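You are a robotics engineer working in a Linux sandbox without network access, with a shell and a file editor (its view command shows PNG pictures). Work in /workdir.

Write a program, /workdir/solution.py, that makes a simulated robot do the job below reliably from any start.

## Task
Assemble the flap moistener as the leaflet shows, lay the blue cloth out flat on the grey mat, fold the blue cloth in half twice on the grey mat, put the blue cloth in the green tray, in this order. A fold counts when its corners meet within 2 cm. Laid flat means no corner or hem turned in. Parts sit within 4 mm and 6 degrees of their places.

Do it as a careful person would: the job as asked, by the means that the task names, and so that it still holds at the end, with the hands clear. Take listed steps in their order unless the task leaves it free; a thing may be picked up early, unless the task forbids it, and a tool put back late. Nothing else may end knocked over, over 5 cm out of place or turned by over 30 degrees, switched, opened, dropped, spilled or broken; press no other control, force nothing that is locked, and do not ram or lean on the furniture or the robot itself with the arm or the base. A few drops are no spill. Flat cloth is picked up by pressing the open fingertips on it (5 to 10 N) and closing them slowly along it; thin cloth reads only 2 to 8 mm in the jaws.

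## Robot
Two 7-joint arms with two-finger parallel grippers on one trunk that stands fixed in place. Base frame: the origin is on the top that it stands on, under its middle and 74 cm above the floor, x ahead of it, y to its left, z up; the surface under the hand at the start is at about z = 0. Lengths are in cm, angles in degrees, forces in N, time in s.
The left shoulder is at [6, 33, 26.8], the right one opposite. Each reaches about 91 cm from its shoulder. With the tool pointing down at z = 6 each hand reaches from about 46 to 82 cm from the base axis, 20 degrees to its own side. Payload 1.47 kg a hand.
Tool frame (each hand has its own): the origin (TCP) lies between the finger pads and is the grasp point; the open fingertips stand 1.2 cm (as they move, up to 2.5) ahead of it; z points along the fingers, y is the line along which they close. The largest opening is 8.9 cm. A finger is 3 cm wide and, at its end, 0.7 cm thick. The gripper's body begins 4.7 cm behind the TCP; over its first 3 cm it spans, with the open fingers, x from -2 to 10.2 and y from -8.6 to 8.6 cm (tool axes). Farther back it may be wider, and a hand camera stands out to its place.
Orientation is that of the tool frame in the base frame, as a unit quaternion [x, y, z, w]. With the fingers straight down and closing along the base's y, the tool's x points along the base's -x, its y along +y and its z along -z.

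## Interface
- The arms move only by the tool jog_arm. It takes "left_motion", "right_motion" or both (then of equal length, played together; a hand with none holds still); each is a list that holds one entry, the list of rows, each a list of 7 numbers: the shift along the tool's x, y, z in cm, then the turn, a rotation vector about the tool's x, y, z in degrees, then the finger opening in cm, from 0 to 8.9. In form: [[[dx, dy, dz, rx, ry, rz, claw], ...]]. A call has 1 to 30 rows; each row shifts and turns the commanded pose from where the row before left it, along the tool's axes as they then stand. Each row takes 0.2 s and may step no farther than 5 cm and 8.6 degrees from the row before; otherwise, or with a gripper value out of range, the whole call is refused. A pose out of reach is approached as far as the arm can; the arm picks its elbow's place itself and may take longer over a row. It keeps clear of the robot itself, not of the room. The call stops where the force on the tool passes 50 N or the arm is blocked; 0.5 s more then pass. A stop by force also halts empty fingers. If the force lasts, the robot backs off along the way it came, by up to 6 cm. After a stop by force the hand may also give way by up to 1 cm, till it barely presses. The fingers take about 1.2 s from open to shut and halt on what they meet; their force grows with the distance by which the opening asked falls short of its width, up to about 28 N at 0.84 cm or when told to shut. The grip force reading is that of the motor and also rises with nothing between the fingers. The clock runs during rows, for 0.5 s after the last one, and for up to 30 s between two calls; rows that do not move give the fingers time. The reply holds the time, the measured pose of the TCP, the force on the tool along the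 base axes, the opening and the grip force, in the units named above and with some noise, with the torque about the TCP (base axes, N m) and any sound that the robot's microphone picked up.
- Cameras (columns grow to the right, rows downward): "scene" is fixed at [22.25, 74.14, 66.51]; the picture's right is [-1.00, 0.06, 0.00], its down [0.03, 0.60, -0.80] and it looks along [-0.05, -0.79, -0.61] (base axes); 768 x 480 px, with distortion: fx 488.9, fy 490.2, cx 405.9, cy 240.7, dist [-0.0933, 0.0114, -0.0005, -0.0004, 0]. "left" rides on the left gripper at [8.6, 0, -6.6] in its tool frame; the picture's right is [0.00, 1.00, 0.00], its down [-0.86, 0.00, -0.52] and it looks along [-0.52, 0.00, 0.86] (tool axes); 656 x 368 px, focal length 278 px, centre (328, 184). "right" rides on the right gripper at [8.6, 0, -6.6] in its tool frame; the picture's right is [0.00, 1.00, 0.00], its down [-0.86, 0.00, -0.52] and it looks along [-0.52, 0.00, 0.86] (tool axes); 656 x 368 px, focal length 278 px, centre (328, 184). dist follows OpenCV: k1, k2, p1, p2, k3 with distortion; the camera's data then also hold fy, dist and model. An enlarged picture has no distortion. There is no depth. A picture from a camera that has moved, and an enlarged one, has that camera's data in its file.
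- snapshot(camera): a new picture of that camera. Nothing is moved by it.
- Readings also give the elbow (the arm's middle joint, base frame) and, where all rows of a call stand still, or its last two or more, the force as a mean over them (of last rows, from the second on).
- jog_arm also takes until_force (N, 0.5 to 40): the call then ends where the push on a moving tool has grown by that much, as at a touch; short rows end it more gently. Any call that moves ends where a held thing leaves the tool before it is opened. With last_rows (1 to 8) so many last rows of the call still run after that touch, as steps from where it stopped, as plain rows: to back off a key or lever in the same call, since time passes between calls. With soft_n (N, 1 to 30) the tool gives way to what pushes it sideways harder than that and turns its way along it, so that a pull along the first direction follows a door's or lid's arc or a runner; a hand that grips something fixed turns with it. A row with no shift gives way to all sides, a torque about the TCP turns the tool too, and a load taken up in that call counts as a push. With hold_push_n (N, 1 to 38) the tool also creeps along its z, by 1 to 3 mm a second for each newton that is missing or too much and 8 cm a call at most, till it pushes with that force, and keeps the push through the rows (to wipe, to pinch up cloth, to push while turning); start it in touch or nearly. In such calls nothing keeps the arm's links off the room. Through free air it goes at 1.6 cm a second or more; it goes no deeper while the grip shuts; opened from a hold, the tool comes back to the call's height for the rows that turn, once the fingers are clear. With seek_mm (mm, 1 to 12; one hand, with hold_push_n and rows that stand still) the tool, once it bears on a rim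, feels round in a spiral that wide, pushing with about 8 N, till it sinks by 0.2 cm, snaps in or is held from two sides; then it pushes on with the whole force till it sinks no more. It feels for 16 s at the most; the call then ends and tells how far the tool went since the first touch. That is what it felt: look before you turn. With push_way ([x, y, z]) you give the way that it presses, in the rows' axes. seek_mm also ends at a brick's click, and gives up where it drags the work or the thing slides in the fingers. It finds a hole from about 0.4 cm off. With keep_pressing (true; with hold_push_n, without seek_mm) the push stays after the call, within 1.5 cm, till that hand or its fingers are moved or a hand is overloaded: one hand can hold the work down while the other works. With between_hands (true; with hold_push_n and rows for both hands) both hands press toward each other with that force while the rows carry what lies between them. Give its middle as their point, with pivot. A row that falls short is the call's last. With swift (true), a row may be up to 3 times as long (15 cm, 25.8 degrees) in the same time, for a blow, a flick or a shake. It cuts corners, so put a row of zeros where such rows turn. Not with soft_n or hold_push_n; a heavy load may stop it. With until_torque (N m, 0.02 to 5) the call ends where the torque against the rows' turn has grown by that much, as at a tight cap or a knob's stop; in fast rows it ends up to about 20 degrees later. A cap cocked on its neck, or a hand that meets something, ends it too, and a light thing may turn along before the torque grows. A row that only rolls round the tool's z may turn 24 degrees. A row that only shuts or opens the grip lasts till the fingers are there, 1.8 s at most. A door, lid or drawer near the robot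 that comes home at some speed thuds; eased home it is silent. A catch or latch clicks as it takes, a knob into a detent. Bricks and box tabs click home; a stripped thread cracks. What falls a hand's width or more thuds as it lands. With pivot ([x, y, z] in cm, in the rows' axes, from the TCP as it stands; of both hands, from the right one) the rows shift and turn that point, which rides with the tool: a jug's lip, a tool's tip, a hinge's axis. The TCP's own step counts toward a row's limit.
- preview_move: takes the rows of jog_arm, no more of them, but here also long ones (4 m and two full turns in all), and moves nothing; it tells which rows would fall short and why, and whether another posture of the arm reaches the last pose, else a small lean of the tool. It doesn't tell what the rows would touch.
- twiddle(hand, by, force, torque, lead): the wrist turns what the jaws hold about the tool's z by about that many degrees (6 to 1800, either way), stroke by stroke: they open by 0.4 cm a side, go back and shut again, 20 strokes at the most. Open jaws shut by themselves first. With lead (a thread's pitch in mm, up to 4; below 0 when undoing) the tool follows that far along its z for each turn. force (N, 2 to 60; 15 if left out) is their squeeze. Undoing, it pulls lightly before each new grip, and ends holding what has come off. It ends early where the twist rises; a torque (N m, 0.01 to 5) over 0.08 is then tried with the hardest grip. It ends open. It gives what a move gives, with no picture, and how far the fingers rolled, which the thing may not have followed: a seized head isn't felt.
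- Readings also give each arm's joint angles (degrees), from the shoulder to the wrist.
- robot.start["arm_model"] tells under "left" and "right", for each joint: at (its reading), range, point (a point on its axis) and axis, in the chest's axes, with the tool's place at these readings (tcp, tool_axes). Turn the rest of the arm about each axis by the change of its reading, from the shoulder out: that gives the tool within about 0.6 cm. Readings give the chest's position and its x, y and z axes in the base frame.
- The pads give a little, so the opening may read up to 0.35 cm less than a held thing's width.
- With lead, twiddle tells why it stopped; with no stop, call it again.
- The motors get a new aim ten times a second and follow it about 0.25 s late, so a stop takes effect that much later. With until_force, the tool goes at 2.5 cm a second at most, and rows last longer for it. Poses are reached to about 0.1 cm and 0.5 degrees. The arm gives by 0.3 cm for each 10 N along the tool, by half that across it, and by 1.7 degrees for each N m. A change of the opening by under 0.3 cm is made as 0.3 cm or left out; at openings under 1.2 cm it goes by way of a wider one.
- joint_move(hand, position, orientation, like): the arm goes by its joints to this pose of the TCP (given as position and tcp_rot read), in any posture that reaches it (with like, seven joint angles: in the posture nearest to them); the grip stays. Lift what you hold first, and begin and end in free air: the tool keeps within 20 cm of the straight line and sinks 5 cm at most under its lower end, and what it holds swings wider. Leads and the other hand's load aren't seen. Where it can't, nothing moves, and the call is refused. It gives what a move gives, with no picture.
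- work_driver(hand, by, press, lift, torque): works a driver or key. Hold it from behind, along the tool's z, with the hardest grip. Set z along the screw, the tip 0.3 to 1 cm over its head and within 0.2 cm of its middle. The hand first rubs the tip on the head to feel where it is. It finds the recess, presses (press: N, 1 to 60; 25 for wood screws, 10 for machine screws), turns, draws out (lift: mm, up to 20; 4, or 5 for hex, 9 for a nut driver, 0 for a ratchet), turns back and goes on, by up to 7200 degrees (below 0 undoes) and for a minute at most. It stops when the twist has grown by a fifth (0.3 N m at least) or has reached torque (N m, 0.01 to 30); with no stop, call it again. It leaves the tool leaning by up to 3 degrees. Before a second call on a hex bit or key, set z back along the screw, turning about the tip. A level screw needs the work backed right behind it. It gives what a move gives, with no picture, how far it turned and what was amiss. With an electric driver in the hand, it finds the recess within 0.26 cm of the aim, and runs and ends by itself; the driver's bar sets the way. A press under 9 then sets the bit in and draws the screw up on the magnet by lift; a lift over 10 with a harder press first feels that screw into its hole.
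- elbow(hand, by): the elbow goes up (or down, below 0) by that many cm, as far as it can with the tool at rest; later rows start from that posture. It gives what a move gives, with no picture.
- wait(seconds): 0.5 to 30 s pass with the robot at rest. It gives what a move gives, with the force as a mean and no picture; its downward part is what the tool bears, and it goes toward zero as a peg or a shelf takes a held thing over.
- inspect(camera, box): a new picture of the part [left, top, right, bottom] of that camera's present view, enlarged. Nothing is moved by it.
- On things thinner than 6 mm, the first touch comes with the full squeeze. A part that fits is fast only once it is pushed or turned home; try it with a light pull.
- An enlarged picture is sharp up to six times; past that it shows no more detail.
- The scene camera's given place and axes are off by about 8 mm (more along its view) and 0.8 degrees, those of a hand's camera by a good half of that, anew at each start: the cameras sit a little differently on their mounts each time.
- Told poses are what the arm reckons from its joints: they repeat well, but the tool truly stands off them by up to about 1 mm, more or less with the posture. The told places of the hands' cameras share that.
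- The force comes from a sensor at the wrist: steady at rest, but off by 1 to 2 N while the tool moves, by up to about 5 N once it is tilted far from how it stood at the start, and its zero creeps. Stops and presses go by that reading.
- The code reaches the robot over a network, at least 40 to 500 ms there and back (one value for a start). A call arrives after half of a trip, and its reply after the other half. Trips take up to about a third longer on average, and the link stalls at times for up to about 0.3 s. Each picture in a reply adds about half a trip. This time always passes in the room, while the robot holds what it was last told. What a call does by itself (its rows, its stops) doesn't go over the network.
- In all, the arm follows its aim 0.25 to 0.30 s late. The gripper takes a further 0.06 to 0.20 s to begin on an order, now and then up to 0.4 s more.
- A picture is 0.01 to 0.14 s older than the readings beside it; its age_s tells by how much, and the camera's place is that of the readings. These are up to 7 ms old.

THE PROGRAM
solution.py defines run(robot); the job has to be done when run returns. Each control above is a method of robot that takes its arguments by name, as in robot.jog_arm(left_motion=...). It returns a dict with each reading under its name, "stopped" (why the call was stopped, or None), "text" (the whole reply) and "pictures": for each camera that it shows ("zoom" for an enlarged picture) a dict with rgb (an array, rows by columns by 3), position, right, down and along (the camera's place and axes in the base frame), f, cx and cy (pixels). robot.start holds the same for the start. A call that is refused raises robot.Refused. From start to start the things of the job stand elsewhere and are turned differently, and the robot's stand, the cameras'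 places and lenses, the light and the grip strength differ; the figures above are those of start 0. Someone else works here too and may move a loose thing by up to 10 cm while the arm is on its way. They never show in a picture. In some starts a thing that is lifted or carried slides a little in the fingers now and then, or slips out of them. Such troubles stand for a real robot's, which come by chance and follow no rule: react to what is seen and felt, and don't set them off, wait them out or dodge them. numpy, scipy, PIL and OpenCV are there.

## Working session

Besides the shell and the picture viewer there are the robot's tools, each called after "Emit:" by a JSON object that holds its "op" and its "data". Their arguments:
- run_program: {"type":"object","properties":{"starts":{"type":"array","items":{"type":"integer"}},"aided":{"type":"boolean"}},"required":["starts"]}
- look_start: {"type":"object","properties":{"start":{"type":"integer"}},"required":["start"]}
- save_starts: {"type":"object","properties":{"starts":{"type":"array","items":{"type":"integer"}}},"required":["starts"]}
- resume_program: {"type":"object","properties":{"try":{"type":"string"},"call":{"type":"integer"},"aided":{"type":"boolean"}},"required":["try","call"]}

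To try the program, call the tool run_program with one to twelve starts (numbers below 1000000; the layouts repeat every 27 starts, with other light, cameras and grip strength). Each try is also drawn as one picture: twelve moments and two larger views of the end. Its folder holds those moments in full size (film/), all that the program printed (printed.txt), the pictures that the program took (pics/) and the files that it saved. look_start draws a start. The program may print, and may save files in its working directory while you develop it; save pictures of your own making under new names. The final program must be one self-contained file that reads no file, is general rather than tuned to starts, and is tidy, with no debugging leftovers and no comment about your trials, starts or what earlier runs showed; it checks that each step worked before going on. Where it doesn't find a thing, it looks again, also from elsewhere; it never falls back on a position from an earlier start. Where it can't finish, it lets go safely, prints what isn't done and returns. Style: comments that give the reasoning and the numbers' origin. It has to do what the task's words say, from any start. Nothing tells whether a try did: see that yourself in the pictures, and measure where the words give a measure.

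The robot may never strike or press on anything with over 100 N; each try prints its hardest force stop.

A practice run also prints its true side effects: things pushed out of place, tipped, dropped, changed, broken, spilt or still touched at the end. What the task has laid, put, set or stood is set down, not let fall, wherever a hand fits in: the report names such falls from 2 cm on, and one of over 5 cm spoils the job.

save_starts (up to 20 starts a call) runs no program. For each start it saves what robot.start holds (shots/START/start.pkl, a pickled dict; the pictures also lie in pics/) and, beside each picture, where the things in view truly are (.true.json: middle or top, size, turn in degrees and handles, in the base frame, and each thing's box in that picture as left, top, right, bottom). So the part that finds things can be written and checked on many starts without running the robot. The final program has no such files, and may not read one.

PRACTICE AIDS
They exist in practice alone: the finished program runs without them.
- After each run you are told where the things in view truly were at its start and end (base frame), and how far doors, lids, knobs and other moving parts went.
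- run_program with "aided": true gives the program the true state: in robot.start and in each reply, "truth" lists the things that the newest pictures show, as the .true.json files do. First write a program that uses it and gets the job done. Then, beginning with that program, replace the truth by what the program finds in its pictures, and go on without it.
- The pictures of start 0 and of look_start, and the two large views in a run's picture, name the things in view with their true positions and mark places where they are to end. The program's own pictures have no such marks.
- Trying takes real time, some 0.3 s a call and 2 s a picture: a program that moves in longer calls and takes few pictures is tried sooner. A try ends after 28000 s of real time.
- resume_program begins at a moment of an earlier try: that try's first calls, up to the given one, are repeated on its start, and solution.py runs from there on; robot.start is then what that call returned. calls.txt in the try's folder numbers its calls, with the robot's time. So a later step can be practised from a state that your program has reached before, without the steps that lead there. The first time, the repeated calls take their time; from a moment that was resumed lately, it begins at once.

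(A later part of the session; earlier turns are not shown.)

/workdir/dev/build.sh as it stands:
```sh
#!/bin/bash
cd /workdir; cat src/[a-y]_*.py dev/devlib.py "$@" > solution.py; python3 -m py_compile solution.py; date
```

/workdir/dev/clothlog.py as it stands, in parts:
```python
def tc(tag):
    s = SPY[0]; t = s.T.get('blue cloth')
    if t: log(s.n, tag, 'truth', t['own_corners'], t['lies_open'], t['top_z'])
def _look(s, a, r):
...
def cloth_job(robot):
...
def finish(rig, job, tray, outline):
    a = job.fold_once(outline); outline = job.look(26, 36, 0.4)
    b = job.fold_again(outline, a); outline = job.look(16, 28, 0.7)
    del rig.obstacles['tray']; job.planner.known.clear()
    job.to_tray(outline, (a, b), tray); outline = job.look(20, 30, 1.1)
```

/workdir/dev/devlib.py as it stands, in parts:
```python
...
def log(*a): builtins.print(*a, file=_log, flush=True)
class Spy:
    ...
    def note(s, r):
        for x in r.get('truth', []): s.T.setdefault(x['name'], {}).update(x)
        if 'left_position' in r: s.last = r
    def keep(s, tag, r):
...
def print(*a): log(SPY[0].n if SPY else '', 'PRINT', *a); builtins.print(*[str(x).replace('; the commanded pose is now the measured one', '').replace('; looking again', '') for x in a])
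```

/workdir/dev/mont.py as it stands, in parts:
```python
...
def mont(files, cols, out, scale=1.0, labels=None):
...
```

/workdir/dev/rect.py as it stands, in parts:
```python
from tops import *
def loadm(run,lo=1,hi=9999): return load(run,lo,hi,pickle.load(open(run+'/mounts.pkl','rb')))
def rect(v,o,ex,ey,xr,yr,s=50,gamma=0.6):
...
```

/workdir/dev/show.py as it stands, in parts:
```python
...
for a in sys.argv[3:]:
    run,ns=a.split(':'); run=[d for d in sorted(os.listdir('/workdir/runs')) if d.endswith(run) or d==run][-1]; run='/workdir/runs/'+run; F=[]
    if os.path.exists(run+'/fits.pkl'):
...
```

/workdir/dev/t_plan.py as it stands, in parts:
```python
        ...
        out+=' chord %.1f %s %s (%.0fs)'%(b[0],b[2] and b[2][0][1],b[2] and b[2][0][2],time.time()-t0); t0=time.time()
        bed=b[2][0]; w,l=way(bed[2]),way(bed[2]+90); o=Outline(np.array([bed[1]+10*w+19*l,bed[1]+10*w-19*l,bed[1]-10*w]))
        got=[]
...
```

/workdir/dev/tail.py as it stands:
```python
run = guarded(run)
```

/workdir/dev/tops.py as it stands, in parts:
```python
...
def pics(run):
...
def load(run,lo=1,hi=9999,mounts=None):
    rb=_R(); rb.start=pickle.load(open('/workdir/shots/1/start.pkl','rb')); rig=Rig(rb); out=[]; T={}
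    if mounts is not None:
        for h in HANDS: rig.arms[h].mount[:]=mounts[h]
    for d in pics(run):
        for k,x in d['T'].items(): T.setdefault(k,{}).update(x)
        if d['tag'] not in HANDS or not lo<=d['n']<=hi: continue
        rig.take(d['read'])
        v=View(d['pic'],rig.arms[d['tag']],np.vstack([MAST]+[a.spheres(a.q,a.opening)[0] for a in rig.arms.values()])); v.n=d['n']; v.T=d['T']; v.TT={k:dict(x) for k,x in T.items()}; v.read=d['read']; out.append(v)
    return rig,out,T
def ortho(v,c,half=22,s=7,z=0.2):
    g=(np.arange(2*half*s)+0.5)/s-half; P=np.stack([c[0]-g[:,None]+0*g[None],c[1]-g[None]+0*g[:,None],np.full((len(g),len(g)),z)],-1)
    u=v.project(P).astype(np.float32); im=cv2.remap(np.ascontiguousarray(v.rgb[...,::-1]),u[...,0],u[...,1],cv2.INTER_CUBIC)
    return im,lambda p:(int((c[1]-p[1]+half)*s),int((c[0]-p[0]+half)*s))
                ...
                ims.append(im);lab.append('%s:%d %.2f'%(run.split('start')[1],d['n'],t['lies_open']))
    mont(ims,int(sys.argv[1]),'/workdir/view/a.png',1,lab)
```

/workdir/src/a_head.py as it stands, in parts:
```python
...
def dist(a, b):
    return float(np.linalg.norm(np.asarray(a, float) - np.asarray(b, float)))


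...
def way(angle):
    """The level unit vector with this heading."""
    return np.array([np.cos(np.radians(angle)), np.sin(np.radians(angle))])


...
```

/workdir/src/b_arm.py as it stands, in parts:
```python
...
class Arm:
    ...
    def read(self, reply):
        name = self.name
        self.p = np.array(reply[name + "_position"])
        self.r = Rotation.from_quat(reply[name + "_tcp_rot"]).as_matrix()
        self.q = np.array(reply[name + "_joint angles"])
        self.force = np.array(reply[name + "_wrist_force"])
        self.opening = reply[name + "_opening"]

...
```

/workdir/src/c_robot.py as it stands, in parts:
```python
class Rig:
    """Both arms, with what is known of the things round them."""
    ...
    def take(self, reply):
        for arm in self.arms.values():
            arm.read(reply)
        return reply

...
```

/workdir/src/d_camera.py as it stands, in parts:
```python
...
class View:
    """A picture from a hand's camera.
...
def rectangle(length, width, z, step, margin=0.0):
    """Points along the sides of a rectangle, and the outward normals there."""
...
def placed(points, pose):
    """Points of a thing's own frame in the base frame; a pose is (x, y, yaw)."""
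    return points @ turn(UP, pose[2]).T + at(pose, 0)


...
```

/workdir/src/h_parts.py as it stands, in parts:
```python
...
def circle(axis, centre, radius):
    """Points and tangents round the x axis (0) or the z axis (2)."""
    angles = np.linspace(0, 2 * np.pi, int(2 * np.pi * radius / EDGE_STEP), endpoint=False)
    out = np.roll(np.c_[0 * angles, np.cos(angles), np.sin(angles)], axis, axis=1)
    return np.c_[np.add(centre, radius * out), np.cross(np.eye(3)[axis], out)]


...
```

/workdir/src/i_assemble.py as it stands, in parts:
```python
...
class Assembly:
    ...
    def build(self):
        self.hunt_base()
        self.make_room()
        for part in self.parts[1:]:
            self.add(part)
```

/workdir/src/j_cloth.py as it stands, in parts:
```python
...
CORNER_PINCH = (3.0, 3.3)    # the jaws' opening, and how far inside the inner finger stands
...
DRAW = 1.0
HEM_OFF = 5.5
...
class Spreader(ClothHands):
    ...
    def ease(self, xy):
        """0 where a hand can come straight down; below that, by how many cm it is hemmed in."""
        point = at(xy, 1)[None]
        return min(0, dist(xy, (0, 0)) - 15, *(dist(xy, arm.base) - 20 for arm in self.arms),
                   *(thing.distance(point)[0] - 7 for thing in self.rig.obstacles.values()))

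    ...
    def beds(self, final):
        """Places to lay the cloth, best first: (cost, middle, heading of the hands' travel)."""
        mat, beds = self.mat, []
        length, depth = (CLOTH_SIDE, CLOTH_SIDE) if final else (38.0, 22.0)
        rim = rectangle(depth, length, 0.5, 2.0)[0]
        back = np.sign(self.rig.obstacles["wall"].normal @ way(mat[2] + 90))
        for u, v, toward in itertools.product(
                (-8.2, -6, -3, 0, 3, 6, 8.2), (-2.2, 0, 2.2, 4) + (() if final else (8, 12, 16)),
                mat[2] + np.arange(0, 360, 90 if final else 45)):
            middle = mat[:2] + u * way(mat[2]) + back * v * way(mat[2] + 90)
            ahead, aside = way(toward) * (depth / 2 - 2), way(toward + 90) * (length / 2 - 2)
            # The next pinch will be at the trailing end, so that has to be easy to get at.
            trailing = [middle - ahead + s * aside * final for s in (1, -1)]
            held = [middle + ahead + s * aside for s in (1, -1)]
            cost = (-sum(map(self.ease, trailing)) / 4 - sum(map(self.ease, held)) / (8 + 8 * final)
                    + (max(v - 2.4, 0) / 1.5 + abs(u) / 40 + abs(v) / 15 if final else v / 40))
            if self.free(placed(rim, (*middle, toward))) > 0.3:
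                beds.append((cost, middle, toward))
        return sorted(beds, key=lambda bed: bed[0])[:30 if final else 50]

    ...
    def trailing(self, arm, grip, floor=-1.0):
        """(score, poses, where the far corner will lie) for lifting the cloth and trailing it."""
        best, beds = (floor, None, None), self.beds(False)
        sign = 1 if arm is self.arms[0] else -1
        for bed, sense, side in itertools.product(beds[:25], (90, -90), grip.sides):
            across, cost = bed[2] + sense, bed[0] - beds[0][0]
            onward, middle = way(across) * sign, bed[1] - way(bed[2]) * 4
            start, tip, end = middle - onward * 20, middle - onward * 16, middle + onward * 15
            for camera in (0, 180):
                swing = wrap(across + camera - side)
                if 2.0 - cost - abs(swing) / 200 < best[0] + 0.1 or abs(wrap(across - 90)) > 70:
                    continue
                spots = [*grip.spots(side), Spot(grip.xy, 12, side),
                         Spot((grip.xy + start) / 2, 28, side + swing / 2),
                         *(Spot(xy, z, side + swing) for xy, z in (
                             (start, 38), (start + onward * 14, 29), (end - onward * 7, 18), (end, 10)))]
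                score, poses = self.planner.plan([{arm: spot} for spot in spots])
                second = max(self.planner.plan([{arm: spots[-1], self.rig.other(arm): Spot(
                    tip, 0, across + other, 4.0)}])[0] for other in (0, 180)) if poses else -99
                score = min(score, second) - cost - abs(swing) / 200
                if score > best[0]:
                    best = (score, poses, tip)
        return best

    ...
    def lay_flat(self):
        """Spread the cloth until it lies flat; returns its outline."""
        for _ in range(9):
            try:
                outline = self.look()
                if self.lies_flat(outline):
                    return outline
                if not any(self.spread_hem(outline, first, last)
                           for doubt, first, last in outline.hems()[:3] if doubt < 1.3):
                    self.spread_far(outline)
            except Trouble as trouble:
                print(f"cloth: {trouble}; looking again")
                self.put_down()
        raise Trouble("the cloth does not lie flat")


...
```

```bash
cd /workdir; python3 - <<'E'
p='/workdir/src/j_cloth.py'; s=open(p).read()
s=s.replace("rim = rectangle(depth, length, 0.5, 2.0)[0]","""marks = np.linspace(-0.5, 0.5, 11)
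        cover = np.array([(x * depth, y * length, 0.5) for x in marks for y in marks])""").replace("placed(rim, (*middle","placed(cover, (*middle")
open(p,'w').write(s)
p='/workdir/dev/t_plan.py'; s=open(p).read()
s=s.replace("        bed=b[2][0]; w,l","        if not b[2]: print(out,A.name,p,tip); continue\n        bed=b[2][0]; w,l")
open(p,'w').write(s)
E
cd dev; (timeout 550 python3 t_plan.py 8 3 12 18 > /tmp/a.txt 2>&1 & timeout 550 python3 t_plan.py 6 22 13 25 > /tmp/b.txt 2>&1; wait); cat /tmp/a.txt /tmp/b.txt
```

```text
8 trail 1.0 1.4 (3s) chord 1.4 [27.9 -6.3] 0.0 (4s) hem [False, False] (1s)
3 trail 1.4 1.7 (2s) chord 1.5 [27.9 -6.3] 0.0 (1s) hem [True, True] bed c1.9 [ 22.2 -12. ] 225 run8 over 1.2 (5s) again True f1 f2 tray (4s)
12 trail 1.5 1.6 (3s) chord 1.4 [27.9 -6.3] 0.0 (6s) hem [True, True] bed c1.0 [ 21.  -13.2] 315 run4 over -0.6 (12s) again True f1 f2 tray (9s)
18 trail 1.4 1.4 (3s) chord 1.3 [18.5 -8.3] 135.0 (4s) hem [True, True] bed c0.7 [ 19.4 -14.8] 225 run8 over -0.6 (5s) again True f1 f2 tray (6s)
6 trail 1.3 1.3 (2s) chord -3.0 None None (4s) right [33.1 -0.6 12.4] [11.2 21.3]
22 trail 1.6 1.7 (2s) chord 1.5 [27.9 -6.3] 0.0 (1s) hem [True, True] bed c0.9 [ 19.4 -11.7] 225 run8 over -0.6 (11s) again True f1 f2 tray (5s)
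13 trail 1.8 1.2 (7s) chord 1.9 [30.5 16. ] 135.0 (1s) hem [True, True] bed c0.6 [30.5 19. ] 90 run8 over -0.6 (12s) again True f1 f2 tray (7s)
25 trail 1.3 1.6 (2s) chord 1.5 [27.9 -6.3] 0.0 (1s) hem [True, True] bed c0.7 [ 21.  -13.2] 225 run8 over -0.6 (14s) again True f1 f2 tray (4s)
```

```bash
cd /workdir; python3 - <<'E'
p='/workdir/src/j_cloth.py'; s=open(p).read()
s=s.replace("""            across, cost = bed[2] + sense, bed[0] - beds[0][0]
            onward, middle = way(across) * sign, bed[1] - way(bed[2]) * 4
            start, tip, end = middle - onward * 20, middle - onward * 16, middle + onward * 15
""","""            across = bed[2] + sense
            onward, middle = way(across) * sign, bed[1] - way(bed[2]) * 4
            start, tip, end = middle - onward * 20, middle - onward * 16, middle + onward * 15
            cost = bed[0] - beds[0][0] - (self.ease(tip) + self.ease(start)) / 4
""").replace("for other in (0, 180)) if poses","for other in (90, -90)) if poses")
open(p,'w').write(s)
import pickle
keys={tuple(pickle.load(open(f'/workdir/shots/{i}/start.pkl','rb'))['left_position']):i for i in range(29)}
open('/workdir/dev/which.py','w').write('KEYS = %r\ndef which(robot): return min(KEYS.items(), key=lambda k: dist(k[0], robot.start["left_position"]))[1]\n'%keys)
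E
cat > dev/exp12.py <<'E'
def run(robot):
    global CORNER_PINCH, DRAW, HEM_OFF
    s = which(robot)
    if s in (5, 11, 14, 3): CORNER_PINCH = (3.4, 3.2)
    if s in (14, 23): HEM_OFF = 0
    log('variant', s, CORNER_PINCH, HEM_OFF)
    rig, job, tray = cloth_job(robot)
    outline = job.lay_flat(); builtins.print('flat')
    finish(rig, job, tray, outline); builtins.print('done')
E
sed -i 's/for _ in range(9):/for _ in range(5):/' src/j_cloth.py
cd dev; timeout 100 python3 t_plan.py 6; ./build.sh dev/clothlog.py dev/which.py dev/exp12.py dev/tail.py
```

```text
6 trail 1.3 0.2 (2s) chord 0.2 [17.6  5. ] 180.0 (3s) hem [True, False] bed c2.6 [19.  15.2] 45 run4 over 1.2 (6s) again False f1 f2 tray (5s)
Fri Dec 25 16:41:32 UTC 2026
```

Emit:
{"op": "run_program", "data": {"starts": [1,5,11,13,14,23,3,25], "aided": true}}

```text
start 1: the program ran to its end; ended at 264 s after 117 calls; force stops 0; side effects: none; picture: runs/020_start1/film.png
truly, at the start (base frame, cm): moistener foot middle [19.8, -6.2, 0.8], turned -89.0 degrees; blue well middle [42.1, -23.9, 2.6], turned -5.0 degrees; felt wick middle [42.5, -6.4, 0.9], turned 162.0 degrees; white roller middle [27.7, -20.9, 2.2], turned -4.0 degrees; steel collar middle [14.1, -21.6, 0.6], turned -102.0 degrees; blue cloth middle [25.2, 21.4, 2.3], its own corners [[20.6, 22.4, 0.1], [25.5, 10.9, 0.2], [22.1, 20.7, 4.4], [19.8, 28.8, 0.1]], 22% lying open; grey mat top [28.3, 19.0, 0.0], turned -90.0 degrees; green tray top [26.7, -42.4, 0.4], turned -93.0 degrees; roller chock middle [27.9, -20.9, 0.6], turned -94.0 degrees; moistener leaflet middle [62.1, -18.4, 13.3], turned -82.0 degrees; green tray middle [26.7, -42.4, 1.1], turned -93.0 degrees
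truly, at the end (base frame, cm): moistener foot middle [19.8, -6.2, 0.8], turned -89.0 degrees; felt wick middle [42.5, -6.4, 0.9], turned 162.0 degrees; white roller middle [27.7, -20.9, 2.2], turned -4.0 degrees; steel collar middle [14.1, -21.6, 0.6], turned -102.0 degrees; blue cloth middle [43.0, 33.3, 1.5], its own corners [[38.9, 27.1, 2.9], [46.9, 30.4, 3.6], [35.8, 28.2, 0.3], [40.6, 25.7, 4.5]], 24% lying open; grey mat top [28.3, 19.0, 0.0], turned -90.0 degrees; green tray top [26.7, -42.4, 0.4], turned -93.0 degrees; folded yellow t-shirt middle [30.6, 53.8, 3.0], turned -89.0 degrees; yellow t-shirt middle [28.8, 54.4, 5.2], its own corners (two of the hem, then the upper outer ends) [[38.5, 57.5, 4.9], [38.2, 51.0, 5.5], [31.6, 48.8, 5.0], [31.0, 60.0, 5.0]], the middle of its top edge [38.7, 54.5, 4.7], 28% lying open; folded yellow t-shirt middle [30.1, 54.2, 1.0], turned -91.0 degrees; roller chock middle [27.9, -20.9, 0.6], turned -94.0 degrees
cloth: the cloth slipped out of the fingers
cloth: the cloth's far corner is not to be seen
cloth: the cloth slipped out of the fingers
cloth: the cloth's far corner is not to be seen
cloth: the cloth's far corner is not to be seen
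EXC Trouble('the cloth does not lie flat')

start 5: the program ran to its end; ended at 309 s after 118 calls; force stops 0; side effects: blotting cloth is still touched; picture: runs/020_start5/film.png
truly, at the start (base frame, cm): moistener foot middle [26.2, -7.3, 0.8], turned -179.0 degrees; blue well middle [2.9, -14.0, 2.6], turned 49.0 degrees; felt wick middle [38.6, -19.2, 0.9], turned -36.0 degrees; white roller middle [18.2, -21.0, 2.2], turned 0.0 degrees; steel collar middle [40.1, -7.5, 0.6], turned -83.0 degrees; blue cloth middle [28.6, 22.8, 2.3], its own corners [[25.7, 25.3, 0.1], [28.1, 12.7, 0.9], [26.0, 23.3, 5.3], [24.8, 31.8, 0.1]], 22% lying open; grey mat top [28.3, 19.0, 0.0], turned -90.0 degrees; green tray top [28.0, -43.8, 0.4], turned -89.0 degrees; moistener leaflet middle [58.1, -16.3, 13.3], turned -89.0 degrees; roller chock middle [18.3, -21.0, 0.6], turned -91.0 degrees; green tray middle [28.0, -43.8, 1.1], turned -89.0 degrees
truly, at the end (base frame, cm): moistener foot middle [26.2, -7.3, 0.8], turned -179.0 degrees; blue well middle [2.9, -14.0, 2.6], turned 49.0 degrees; felt wick middle [38.6, -19.2, 0.9], turned -36.0 degrees; white roller middle [18.2, -21.0, 2.2], turned 0.0 degrees; steel collar middle [40.1, -7.5, 0.6], turned -83.0 degrees; blue cloth middle [29.9, 19.9, 0.1], its own corners [[15.3, 31.9, 1.0], [39.6, 32.7, 1.1], [44.6, 7.0, 0.1], [18.0, 6.5, 0.1]], 97% lying open; grey mat top [28.3, 19.0, 0.0], turned -90.0 degrees; green tray top [28.0, -43.8, 0.4], turned -89.0 degrees; folded yellow t-shirt middle [30.6, 53.8, 3.0], turned -89.0 degrees; yellow t-shirt middle [28.8, 54.4, 5.2], its own corners (two of the hem, then the upper outer ends) [[38.5, 57.5, 4.9], [38.2, 51.0, 5.5], [31.6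, 48.8, 5.0], [31.0, 60.0, 5.0]], the middle of its top edge [38.7, 54.5, 4.7], 28% lying open; folded yellow t-shirt middle [30.1, 54.2, 1.0], turned -91.0 degrees
cloth: an arm cannot reach its aim
cloth: stopped in row 25 (left hand): the held thing left the tool
cloth: an arm cannot reach its aim
cloth: an arm cannot reach its aim
EXC Trouble('the cloth does not lie flat')

start 11: the program ran to its end; ended at 348 s after 126 calls; force stops 0; side effects: blotting cloth is still touched; picture: runs/020_start11/film.png
truly, at the start (base frame, cm): moistener foot middle [23.6, -11.7, 0.8], turned -170.0 degrees; blue well middle [42.4, -24.7, 2.6], turned 147.0 degrees; felt wick middle [7.2, -19.4, 0.9], turned 45.0 degrees; white roller middle [26.8, -24.9, 2.2], turned -5.0 degrees; steel collar middle [38.2, -8.8, 0.6], turned -111.0 degrees; blue cloth middle [24.7, 22.6, 2.1], its own corners [[20.3, 21.7, 0.1], [25.9, 11.3, 0.6], [21.8, 22.0, 4.9], [20.5, 32.9, 0.3]], 27% lying open; grey mat top [28.3, 19.0, 0.0], turned -90.0 degrees; green tray top [31.8, -42.2, 0.4], turned -87.0 degrees; moistener leaflet middle [59.2, -14.8, 13.3], turned -89.0 degrees; roller chock middle [27.0, -24.9, 0.6], turned -96.0 degrees; green tray middle [31.8, -42.2, 1.1], turned -87.0 degrees
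truly, at the end (base frame, cm): moistener foot middle [23.6, -11.7, 0.8], turned -170.0 degrees; felt wick middle [7.2, -19.4, 0.9], turned 45.0 degrees; white roller middle [26.8, -24.9, 2.2], turned -5.0 degrees; steel collar middle [38.2, -8.8, 0.6], turned -111.0 degrees; blue cloth middle [27.4, 21.0, 0.2], its own corners [[14.7, 34.1, 2.5], [40.4, 34.3, 0.1], [41.4, 7.4, 0.1], [14.3, 8.7, 1.6]], 95% lying open; grey mat top [28.3, 19.0, 0.0], turned -90.0 degrees; green tray top [31.8, -42.2, 0.4], turned -87.0 degrees; yellow t-shirt middle [28.8, 54.4, 5.2], its own corners (two of the hem, then the upper outer ends) [[38.5, 57.5, 4.9], [38.2, 51.0, 5.5], [31.6, 48.8, 5.0], [31.0, 60.0, 5.0]], the middle of its top edge [38.7, 54.5, 4.7], 28% lying open; folded yellow t-shirt middle [30.6, 53.8, 3.0], turned -89.0 degrees; folded yellow t-shirt middle [30.1, 54.2, 1.0], turned -91.0 degrees
cloth: the cloth does not come taut
cloth: an arm cannot reach its aim
EXC Trouble('the cloth does not lie flat')

start 13: the program ran to its end; ended at 286 s after 111 calls; force stops 0; side effects: none; picture: runs/020_start13/film.png
truly, at the start (base frame, cm): moistener foot middle [11.2, -6.9, 0.8], turned -97.0 degrees; blue well middle [21.1, -21.2, 2.6], turned -96.0 degrees; felt wick middle [6.6, -19.4, 0.9], turned 94.0 degrees; white roller middle [28.4, -27.7, 2.2], turned -5.0 degrees; steel collar middle [36.2, -7.3, 0.6], turned 14.0 degrees; blue cloth middle [25.8, 22.7, 2.3], its own corners [[21.4, 24.4, 0.4], [24.5, 12.3, 0.2], [22.0, 21.9, 4.5], [22.3, 32.1, 0.1]], 22% lying open; grey mat top [28.3, 19.0, 0.0], turned -90.0 degrees; green tray top [34.4, -45.7, 0.4], turned -90.0 degrees; green tray middle [34.4, -45.7, 1.1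], turned -90.0 degrees; roller chock middle [28.6, -27.7, 0.6], turned -96.0 degrees; moistener leaflet middle [63.9, -14.8, 13.3], turned -88.0 degrees
truly, at the end (base frame, cm): moistener foot middle [11.2, -6.9, 0.8], turned -97.0 degrees; blue well middle [21.1, -21.2, 2.6], turned -96.0 degrees; felt wick middle [6.6, -19.4, 0.9], turned 94.0 degrees; white roller middle [28.4, -27.7, 2.2], turned -5.0 degrees; steel collar middle [36.2, -7.3, 0.6], turned 14.0 degrees; blue cloth middle [37.7, 32.1, 1.5], its own corners [[35.5, 31.7, 5.1], [27.3, 30.5, 0.1], [30.0, 24.8, 0.1], [33.3, 29.2, 1.9]], 24% lying open; grey mat top [28.3, 19.0, 0.0], turned -90.0 degrees; green tray top [34.4, -45.7, 0.4], turned -90.0 degrees; folded yellow t-shirt middle [30.6, 53.8, 3.0], turned -89.0 degrees; yellow t-shirt middle [28.8, 54.4, 5.2], its own corners (two of the hem, then the upper outer ends) [[38.5, 57.5, 4.9], [38.2, 51.0, 5.5], [31.6, 48.8, 5.0], [31.0, 60.0, 5.0]], the middle of its top edge [38.7, 54.5, 4.7], 28% lying open; folded yellow t-shirt middle [30.1, 54.2, 1.0], turned -91.0 degrees; roller chock middle [28.6, -27.7, 0.6], turned -96.0 degrees
cloth: the cloth's far corner is not to be seen
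cloth: the cloth's far corner is not to be seen
cloth: the cloth's far corner is not to be seen
cloth: the cloth's far corner is not to be seen
EXC Trouble('the cloth does not lie flat')

start 14: the program ran to its end; ended at 337 s after 135 calls; force stops 0; side effects: none; picture: runs/020_start14/film.png
truly, at the start (base frame, cm): moistener foot middle [21.6, -11.6, 0.8], turned 76.0 degrees; blue well middle [9.7, -15.9, 2.6], turned -48.0 degrees; felt wick middle [47.6, -2.2, 0.9], turned 162.0 degrees; white roller middle [35.9, -23.3, 2.2], turned 13.0 degrees; steel collar middle [34.4, -10.2, 0.6], turned -97.0 degrees; blue cloth middle [31.3, 22.1, 2.2], its own corners [[26.9, 23.0, 0.2], [28.1, 11.1, 0.2], [27.2, 22.6, 4.8], [26.1, 30.6, 0.1]], 26% lying open; grey mat top [28.3, 19.0, 0.0], turned -90.0 degrees; green tray top [27.9, -44.0, 0.4], turned -93.0 degrees; moistener leaflet middle [63.8, -21.9, 13.3], turned -92.0 degrees; roller chock middle [36.0, -23.2, 0.6], turned -78.0 degrees; green tray middle [27.9, -44.0, 1.1], turned -93.0 degrees; light switch rocker middle [77.3, -56.0, 45.3], turned to 7.0 degrees (shut -7.0, open 7.0)
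truly, at the end (base frame, cm): moistener foot middle [21.6, -11.6, 0.8], turned 76.0 degrees; blue well middle [9.7, -15.9, 2.6], turned -48.0 degrees; white roller middle [35.9, -23.3, 2.2], turned 13.0 degrees; steel collar middle [34.4, -10.2, 0.6], turned -97.0 degrees; blue cloth middle [29.3, 19.0, 0.3], its own corners [[14.9, 6.0, 0.3], [17.3, 32.8, 1.6], [43.6, 31.8, 1.3], [42.0, 5.5, 0.2]], 96% lying open; green tray top [27.9, -44.0, 0.4], turned -93.0 degrees; yellow t-shirt middle [28.8, 54.4, 5.2], its own corners (two of the hem, then the upper outer ends) [[38.5, 57.5, 4.9], [38.2, 51.0, 5.5], [31.6, 48.8, 5.0], [31.0, 60.0, 5.0]], the middle of its top edge [38.7, 54.5, 4.7], 28% lying open; folded yellow t-shirt middle [30.6, 53.8, 3.0], turned -89.0 degrees; folded yellow t-shirt middle [30.1, 54.2, 1.0], turned -91.0 degrees
truly, parts that move: light switch rocker turns from -7 (shut) to 7 (open) degrees: 7 at the start, 7 to 7 on the way, 7 at the end
cloth: the cloth does not come taut
EXC Trouble('the cloth does not lie flat')

start 23: the program ran to its end; ended at 338 s after 122 calls; force stops 0; side effects: none; picture: runs/020_start23/film.png
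truly, at the start (base frame, cm): moistener foot middle [16.4, -10.3, 0.8], turned -79.0 degrees; blue well middle [18.7, -26.7, 2.6], turned 178.0 degrees; felt wick middle [28.8, -12.5, 0.9], turned 130.0 degrees; white roller middle [32.9, -23.1, 2.2], turned -3.0 degrees; steel collar middle [40.0, -10.8, 0.6], turned -140.0 degrees; blue cloth middle [27.6, 22.7, 2.5], its own corners [[23.8, 23.4, 1.0], [26.3, 12.1, 0.2], [24.0, 23.7, 5.5], [24.5, 33.7, 0.1]], 24% lying open; grey mat top [28.3, 19.0, 0.0], turned -90.0 degrees; green tray top [31.5, -43.7, 0.4], turned -93.0 degrees; roller chock middle [33.1, -23.1, 0.6], turned -93.0 degrees; moistener leaflet middle [63.1, -15.7, 13.3], turned -80.0 degrees; green tray middle [31.5, -43.7, 1.1], turned -93.0 degrees
truly, at the end (base frame, cm): moistener foot middle [16.4, -10.3, 0.8], turned -79.0 degrees; blue well middle [18.7, -26.7, 2.6], turned 178.0 degrees; felt wick middle [28.8, -12.5, 0.9], turned 130.0 degrees; white roller middle [32.9, -23.1, 2.2], turned -3.0 degrees; steel collar middle [40.0, -10.8, 0.6], turned -140.0 degrees; blue cloth middle [24.7, 22.7, 0.5], its own corners [[24.2, 37.3, 0.1], [26.5, 25.6, 2.5], [17.7, 4.6, 1.2], [38.1, 18.6, 0.1]], 67% lying open; grey mat top [28.3, 19.0, 0.0], turned -90.0 degrees; green tray top [31.5, -43.7, 0.4], turned -93.0 degrees; yellow t-shirt middle [28.8, 54.4, 5.2], its own corners (two of the hem, then the upper outer ends) [[38.5, 57.5, 4.9], [38.2, 51.0, 5.5], [31.6, 48.8, 5.0], [31.0, 60.0, 5.0]], the middle of its top edge [38.7, 54.5, 4.7], 28% lying open; folded yellow t-shirt middle [30.6, 53.8, 3.0], turned -89.0 degrees; folded yellow t-shirt middle [30.1, 54.2, 1.0], turned -91.0 degrees; roller chock middle [33.1, -23.1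, 0.6], turned -93.0 degrees
cloth: an arm cannot reach its aim
cloth: the cloth slipped out of the fingers
cloth: the cloth has been moved
EXC Trouble('the cloth does not lie flat')

start 3: the program ran to its end; ended at 266 s after 125 calls; force stops 1, the hardest at 59 N; side effects: none; picture: runs/020_start3/film.png
truly, at the start (base frame, cm): moistener foot middle [19.2, -39.1, 0.8], turned 60.0 degrees; blue well middle [33.7, -48.3, 2.6], turned -84.0 degrees; felt wick middle [53.1, -32.0, 0.9], turned -149.0 degrees; white roller middle [38.5, -33.4, 2.2], turned 46.0 degrees; steel collar middle [44.3, -18.9, 0.6], turned -71.0 degrees; blue cloth middle [13.6, -7.1, 2.3], its own corners [[9.0, -9.0, 0.3], [19.6, -15.6, 0.2], [11.3, -12.6, 4.6], [5.7, -2.5, 0.1]], 22% lying open; green tray top [53.7, -55.8, 0.4], turned -43.0 degrees; moistener leaflet middle [61.0, -8.6, 13.3], turned -52.0 degrees; roller chock middle [38.7, -33.3, 0.6], turned -44.0 degrees
truly, at the end (base frame, cm): moistener foot middle [19.2, -39.1, 0.8], turned 60.0 degrees; blue well middle [33.7, -48.3, 2.6], turned -84.0 degrees; felt wick middle [53.1, -32.0, 0.9], turned -149.0 degrees; white roller middle [38.5, -33.4, 2.2], turned 46.0 degrees; steel collar middle [44.3, -18.9, 0.6], turned -71.0 degrees; blue cloth middle [22.3, 16.0, 1.9], its own corners [[21.4, 22.2, 0.2], [18.0, 26.3, 0.9], [16.8, 22.1, 0.4], [21.5, 6.3, 0.1]], 31% lying open; grey mat top [13.6, -9.0, 0.0], turned -45.0 degrees; green tray top [53.7, -55.8, 0.4], turned -43.0 degrees; moistener leaflet middle [61.0, -8.6, 13.3], turned -52.0 degrees; roller chock middle [38.7, -33.3, 0.6], turned -44.0 degrees; yellow t-shirt middle [-11.0, 16.4, 5.2], its own corners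 (two of the hem, then the upper outer ends) [[-6.4, 25.5, 4.9], [-2.1, 20.6, 5.5], [-5.2, 14.4, 5.0], [-13.5, 21.9, 5.0]], the middle of its top edge [-4.1, 23.5, 4.7], 28% lying open; folded yellow t-shirt middle [-9.3, 17.2, 3.0], turned -44.0 degrees; folded yellow t-shirt middle [-10.0, 17.2, 1.0], turned -46.0 degrees
cloth: stopped in row 13 (left hand): the force on the tool passed its limit at 59 N (the readings are from after the stop) (hand on the other arm)
cloth: an arm cannot reach its aim
cloth: stopped in row 27 (left hand): the held thing left the tool
cloth: the cloth does not come taut
EXC Trouble('the cloth does not lie flat')

start 25: the program ran to its end; ended at 195 s after 81 calls; force stops 0; side effects: none; picture: runs/020_start25/film.png
truly, at the start (base frame, cm): moistener foot middle [23.8, -44.1, 0.8], turned 54.0 degrees; blue well middle [31.5, -54.8, 2.6], turned -67.0 degrees; felt wick middle [45.6, -31.4, 0.9], turned -71.0 degrees; white roller middle [37.6, -43.3, 2.2], turned 44.0 degrees; steel collar middle [38.4, -23.3, 0.6], turned 145.0 degrees; blue cloth middle [13.2, -4.5, 2.5], its own corners [[8.8, -6.1, 1.1], [19.1, -13.9, 0.2], [9.7, -8.0, 5.4], [5.7, 4.1, 0.1]], 23% lying open; grey mat top [13.6, -9.0, 0.0], turned -45.0 degrees; green tray top [58.4, -51.5, 0.4], turned -40.0 degrees; moistener leaflet middle [63.9, -9.8, 13.3], turned -47.0 degrees
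truly, at the end (base frame, cm): moistener foot middle [23.8, -44.1, 0.8], turned 54.0 degrees; blue well middle [31.5, -54.8, 2.6], turned -67.0 degrees; felt wick middle [45.6, -31.4, 0.9], turned -71.0 degrees; white roller middle [37.6, -43.3, 2.2], turned 44.0 degrees; steel collar middle [38.4, -23.3, 0.6], turned 145.0 degrees; blue cloth middle [14.9, -16.1, 0.5], its own corners [[23.4, -30.0, 0.1], [20.3, -13.7, 0.4], [4.3, -14.4, 0.3], [25.8, -3.8, 0.8]], 58% lying open; grey mat top [13.6, -9.0, 0.0], turned -45.0 degrees; green tray top [58.4, -51.5, 0.4], turned -40.0 degrees; yellow t-shirt middle [-11.0, 16.4, 5.2], its own corners (two of the hem, then the upper outer ends) [[-6.4, 25.5, 4.9], [-2.0, 20.6, 5.5], [-5.2, 14.4, 5.0], [-13.5, 21.9, 5.0]], the middle of its top edge [-4.1, 23.5, 4.7], 28% lying open; folded yellow t-shirt middle [-9.3, 17.2, 3.0], turned -44.0 degrees; folded yellow t-shirt middle [-10.0, 17.2, 1.0], turned -46.0 degrees; roller chock middle [37.7, -43.2, 0.6], turned -47.0 degrees; green tray middle [58.4, -51.5, 1.1], turned -40.0 degrees
cloth: the cloth's far corner is not to be seen
cloth: the cloth is not to be seen
cloth: the cloth is not to be seen
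EXC Trouble('the cloth does not lie flat')
```

```bash
cd /workdir
cat > dev/outs.py <<'E'
from tops import *
# outs.py cols scale run:n,n | run (all) : ortho views of the cloth looks, with outline and true corners
ims=[];lab=[]
for a in sys.argv[3:]:
    run,_,ns=a.partition(':'); run='/workdir/runs/'+[d for d in sorted(os.listdir('/workdir/runs')) if d.endswith(run) or d==run][-1]; O={}
    f=open(run+'/outs.pkl','rb')
    while True:
        try: o=pickle.load(f); O[o['n']]=o
        except EOFError: break
    rig,vs,_=load(run,1,9999,pickle.load(open(run+'/mounts.pkl','rb'))) if 0 else (None,None,None)
    rb=type('R',(),{})(); rb.start=pickle.load(open('/workdir/shots/1/start.pkl','rb')); rig=Rig(rb); M=pickle.load(open(run+'/mounts.pkl','rb'))
    for d in pics(run):
        if d['n'] in O and (not ns or str(d['n']) in ns.split(',')):
            o=O[d['n']]; h=d['tag']; rig.take(d['read']); rig.arms[h].mount[:]=M[h]; v=View(d['pic'],rig.arms[h],[])
            H=float(os.environ.get('H',20)); im,P=ortho(v,(o['loop'].min(0)+o['loop'].max(0))/2,int(H),int(160/H)); im=(255*(im/255.)**0.7).astype(np.uint8)
            for c,ang in o['corners']: cv2.circle(im,P(c),2,(0,255,0),-1)
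            for i,k in enumerate((o['truth'] or {}).get('own_corners',[])): cv2.circle(im,P(k),5,(0,0,255),1); cv2.putText(im,str(i),(P(k)[0]+6,P(k)[1]),0,0.4,(0,255,255),1)
            ims.append(im); lab.append('%s:%d'%(run.split('start')[1],d['n']))
mont(ims,int(sys.argv[1]),'/workdir/view/a.png',float(sys.argv[2]),lab)
E
cd dev; python3 outs.py 5 0.85 start5 start11 start14 start23; grep -v -E "truth|Trace|File|\^|raise|try:|job\." ../runs/020_start14/log.txt | cut -c1-150
```

```text
variant 14 (3.4, 3.2) 0
24 look area 0.25 sides [20.92 11.7  16.08  9.4 ] cut [0.55 1.62 0.98 0.59] over -7.7 hems [1.69, 1.81] 
30 pinched left +0.0 [35.5  27.78  0.29] o 0.32 f [-0.4  0.7  8.3] 
40 pinched right +0.0 [25.87 11.67  0.42] o 0.36 f [-1.9 -1.1  7.4] 
42 stretch 24.4 [-1.3 -1.7  0.3] [ 1.2  0.9 -0.1] 
43 release ('left', array([32.79, 32.92,  0.87]), 179, 0.32) ('right', array([15.27, 15.65,  0.44]), 90, 0.24)
45 spread_far  (12s)
48 look area 0.47 sides [12.29 29.49 14.25 27.8 ] cut [1.15 0.62 0.18 0.73] over -2.4 hems [0.17, 0.57] 
56 pinched left +0.0 [39.89 26.54  0.29] o 0.20 f [ 1.8 -0.1  5.7] 
57 pinched right +0.0 [21.9   9.13  0.21] o 0.08 f [ 0.  -1.7  7.1] 
61 PRINT cloth: the cloth does not come taut; looking again
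63 release ('left', array([49.73, -3.24,  3.15]), 0, 0.2) ('right', array([10.9 , -3.32,  5.37]), 0, 0.08)
73 look area 0.25 sides [11.77 16.12 23.79 20.84] cut [-0.18  3.34  0.19  4.29] over 9.5 hems [0.82, 1.73, 1.83] 
73 spread_hem False (4s)
79 pinched left +0.0 [52.19 -8.14  0.24] o 0.24 f [ 1.  -2.2  5.7] 
89 pinched right +0.0 [16.27 14.78  0.19] o 0.15 f [-1.2 -0.8  7.9] 
91 stretch 37.1 [-0.5 -1.8 -0.2] [1.3 1.7 0. ] 
92 release ('left', array([32.29, 39.28,  0.82]), -135, 0.24) ('right', array([ 5.95, 12.87,  0.35]), 45, 0.15)
94 spread_far  
99 look area 0.49 sides [22.46  8.48 23.03 41.7 ] cut [ 3.06 -0.26 -0.09  0.26] over 7.9 hems [0.57, 0.93] 
107 pinched left +0.0 [ 8.95 13.91  0.44] o 0.36 f [ 0.5 -1.6  6. ] 
108 pinched right +0.0 [30.79 16.59  0.19] o 0.24 f [ 1.6 -0.3  7. ] 
110 stretch 21.3 [ 2.2 -0.8  0. ] [-1.6  0.7 -0.3] 
111 release ('left', array([19.97, 30.86,  1.09]), 45, 0.36) ('right', array([41.15, 30.79,  0.59]), -45, 0.24)
113 spread_hem True 
118 look area 0.90 sides [28.82 28.25 25.58 25.48] cut [ 1.71  0.15  2.73 -0.98] over -0.9 hems [0.42, 1.21, 1.25] 
128 pinched left +0.0 [38.68  8.23  0.2 ] o 0.24 f [ 1.4 -1.9  5.3] 
129 pinched right +0.0 [15.77 13.03  0.4 ] o 0.32 f [-1.9 -0.8  8. ] 
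132 stretch 24.7 [-1.3 -0.4  0. ] [ 1.9  0.7 -0.2] 
133 release ('left', array([42.83, 30.83,  0.73]), -45, 0.28) ('right', array([18.26, 30.93,  0.81]), 45, 0.28)
135 spread_hem True 
<run_path>.Trouble: the cloth does not lie flat
```

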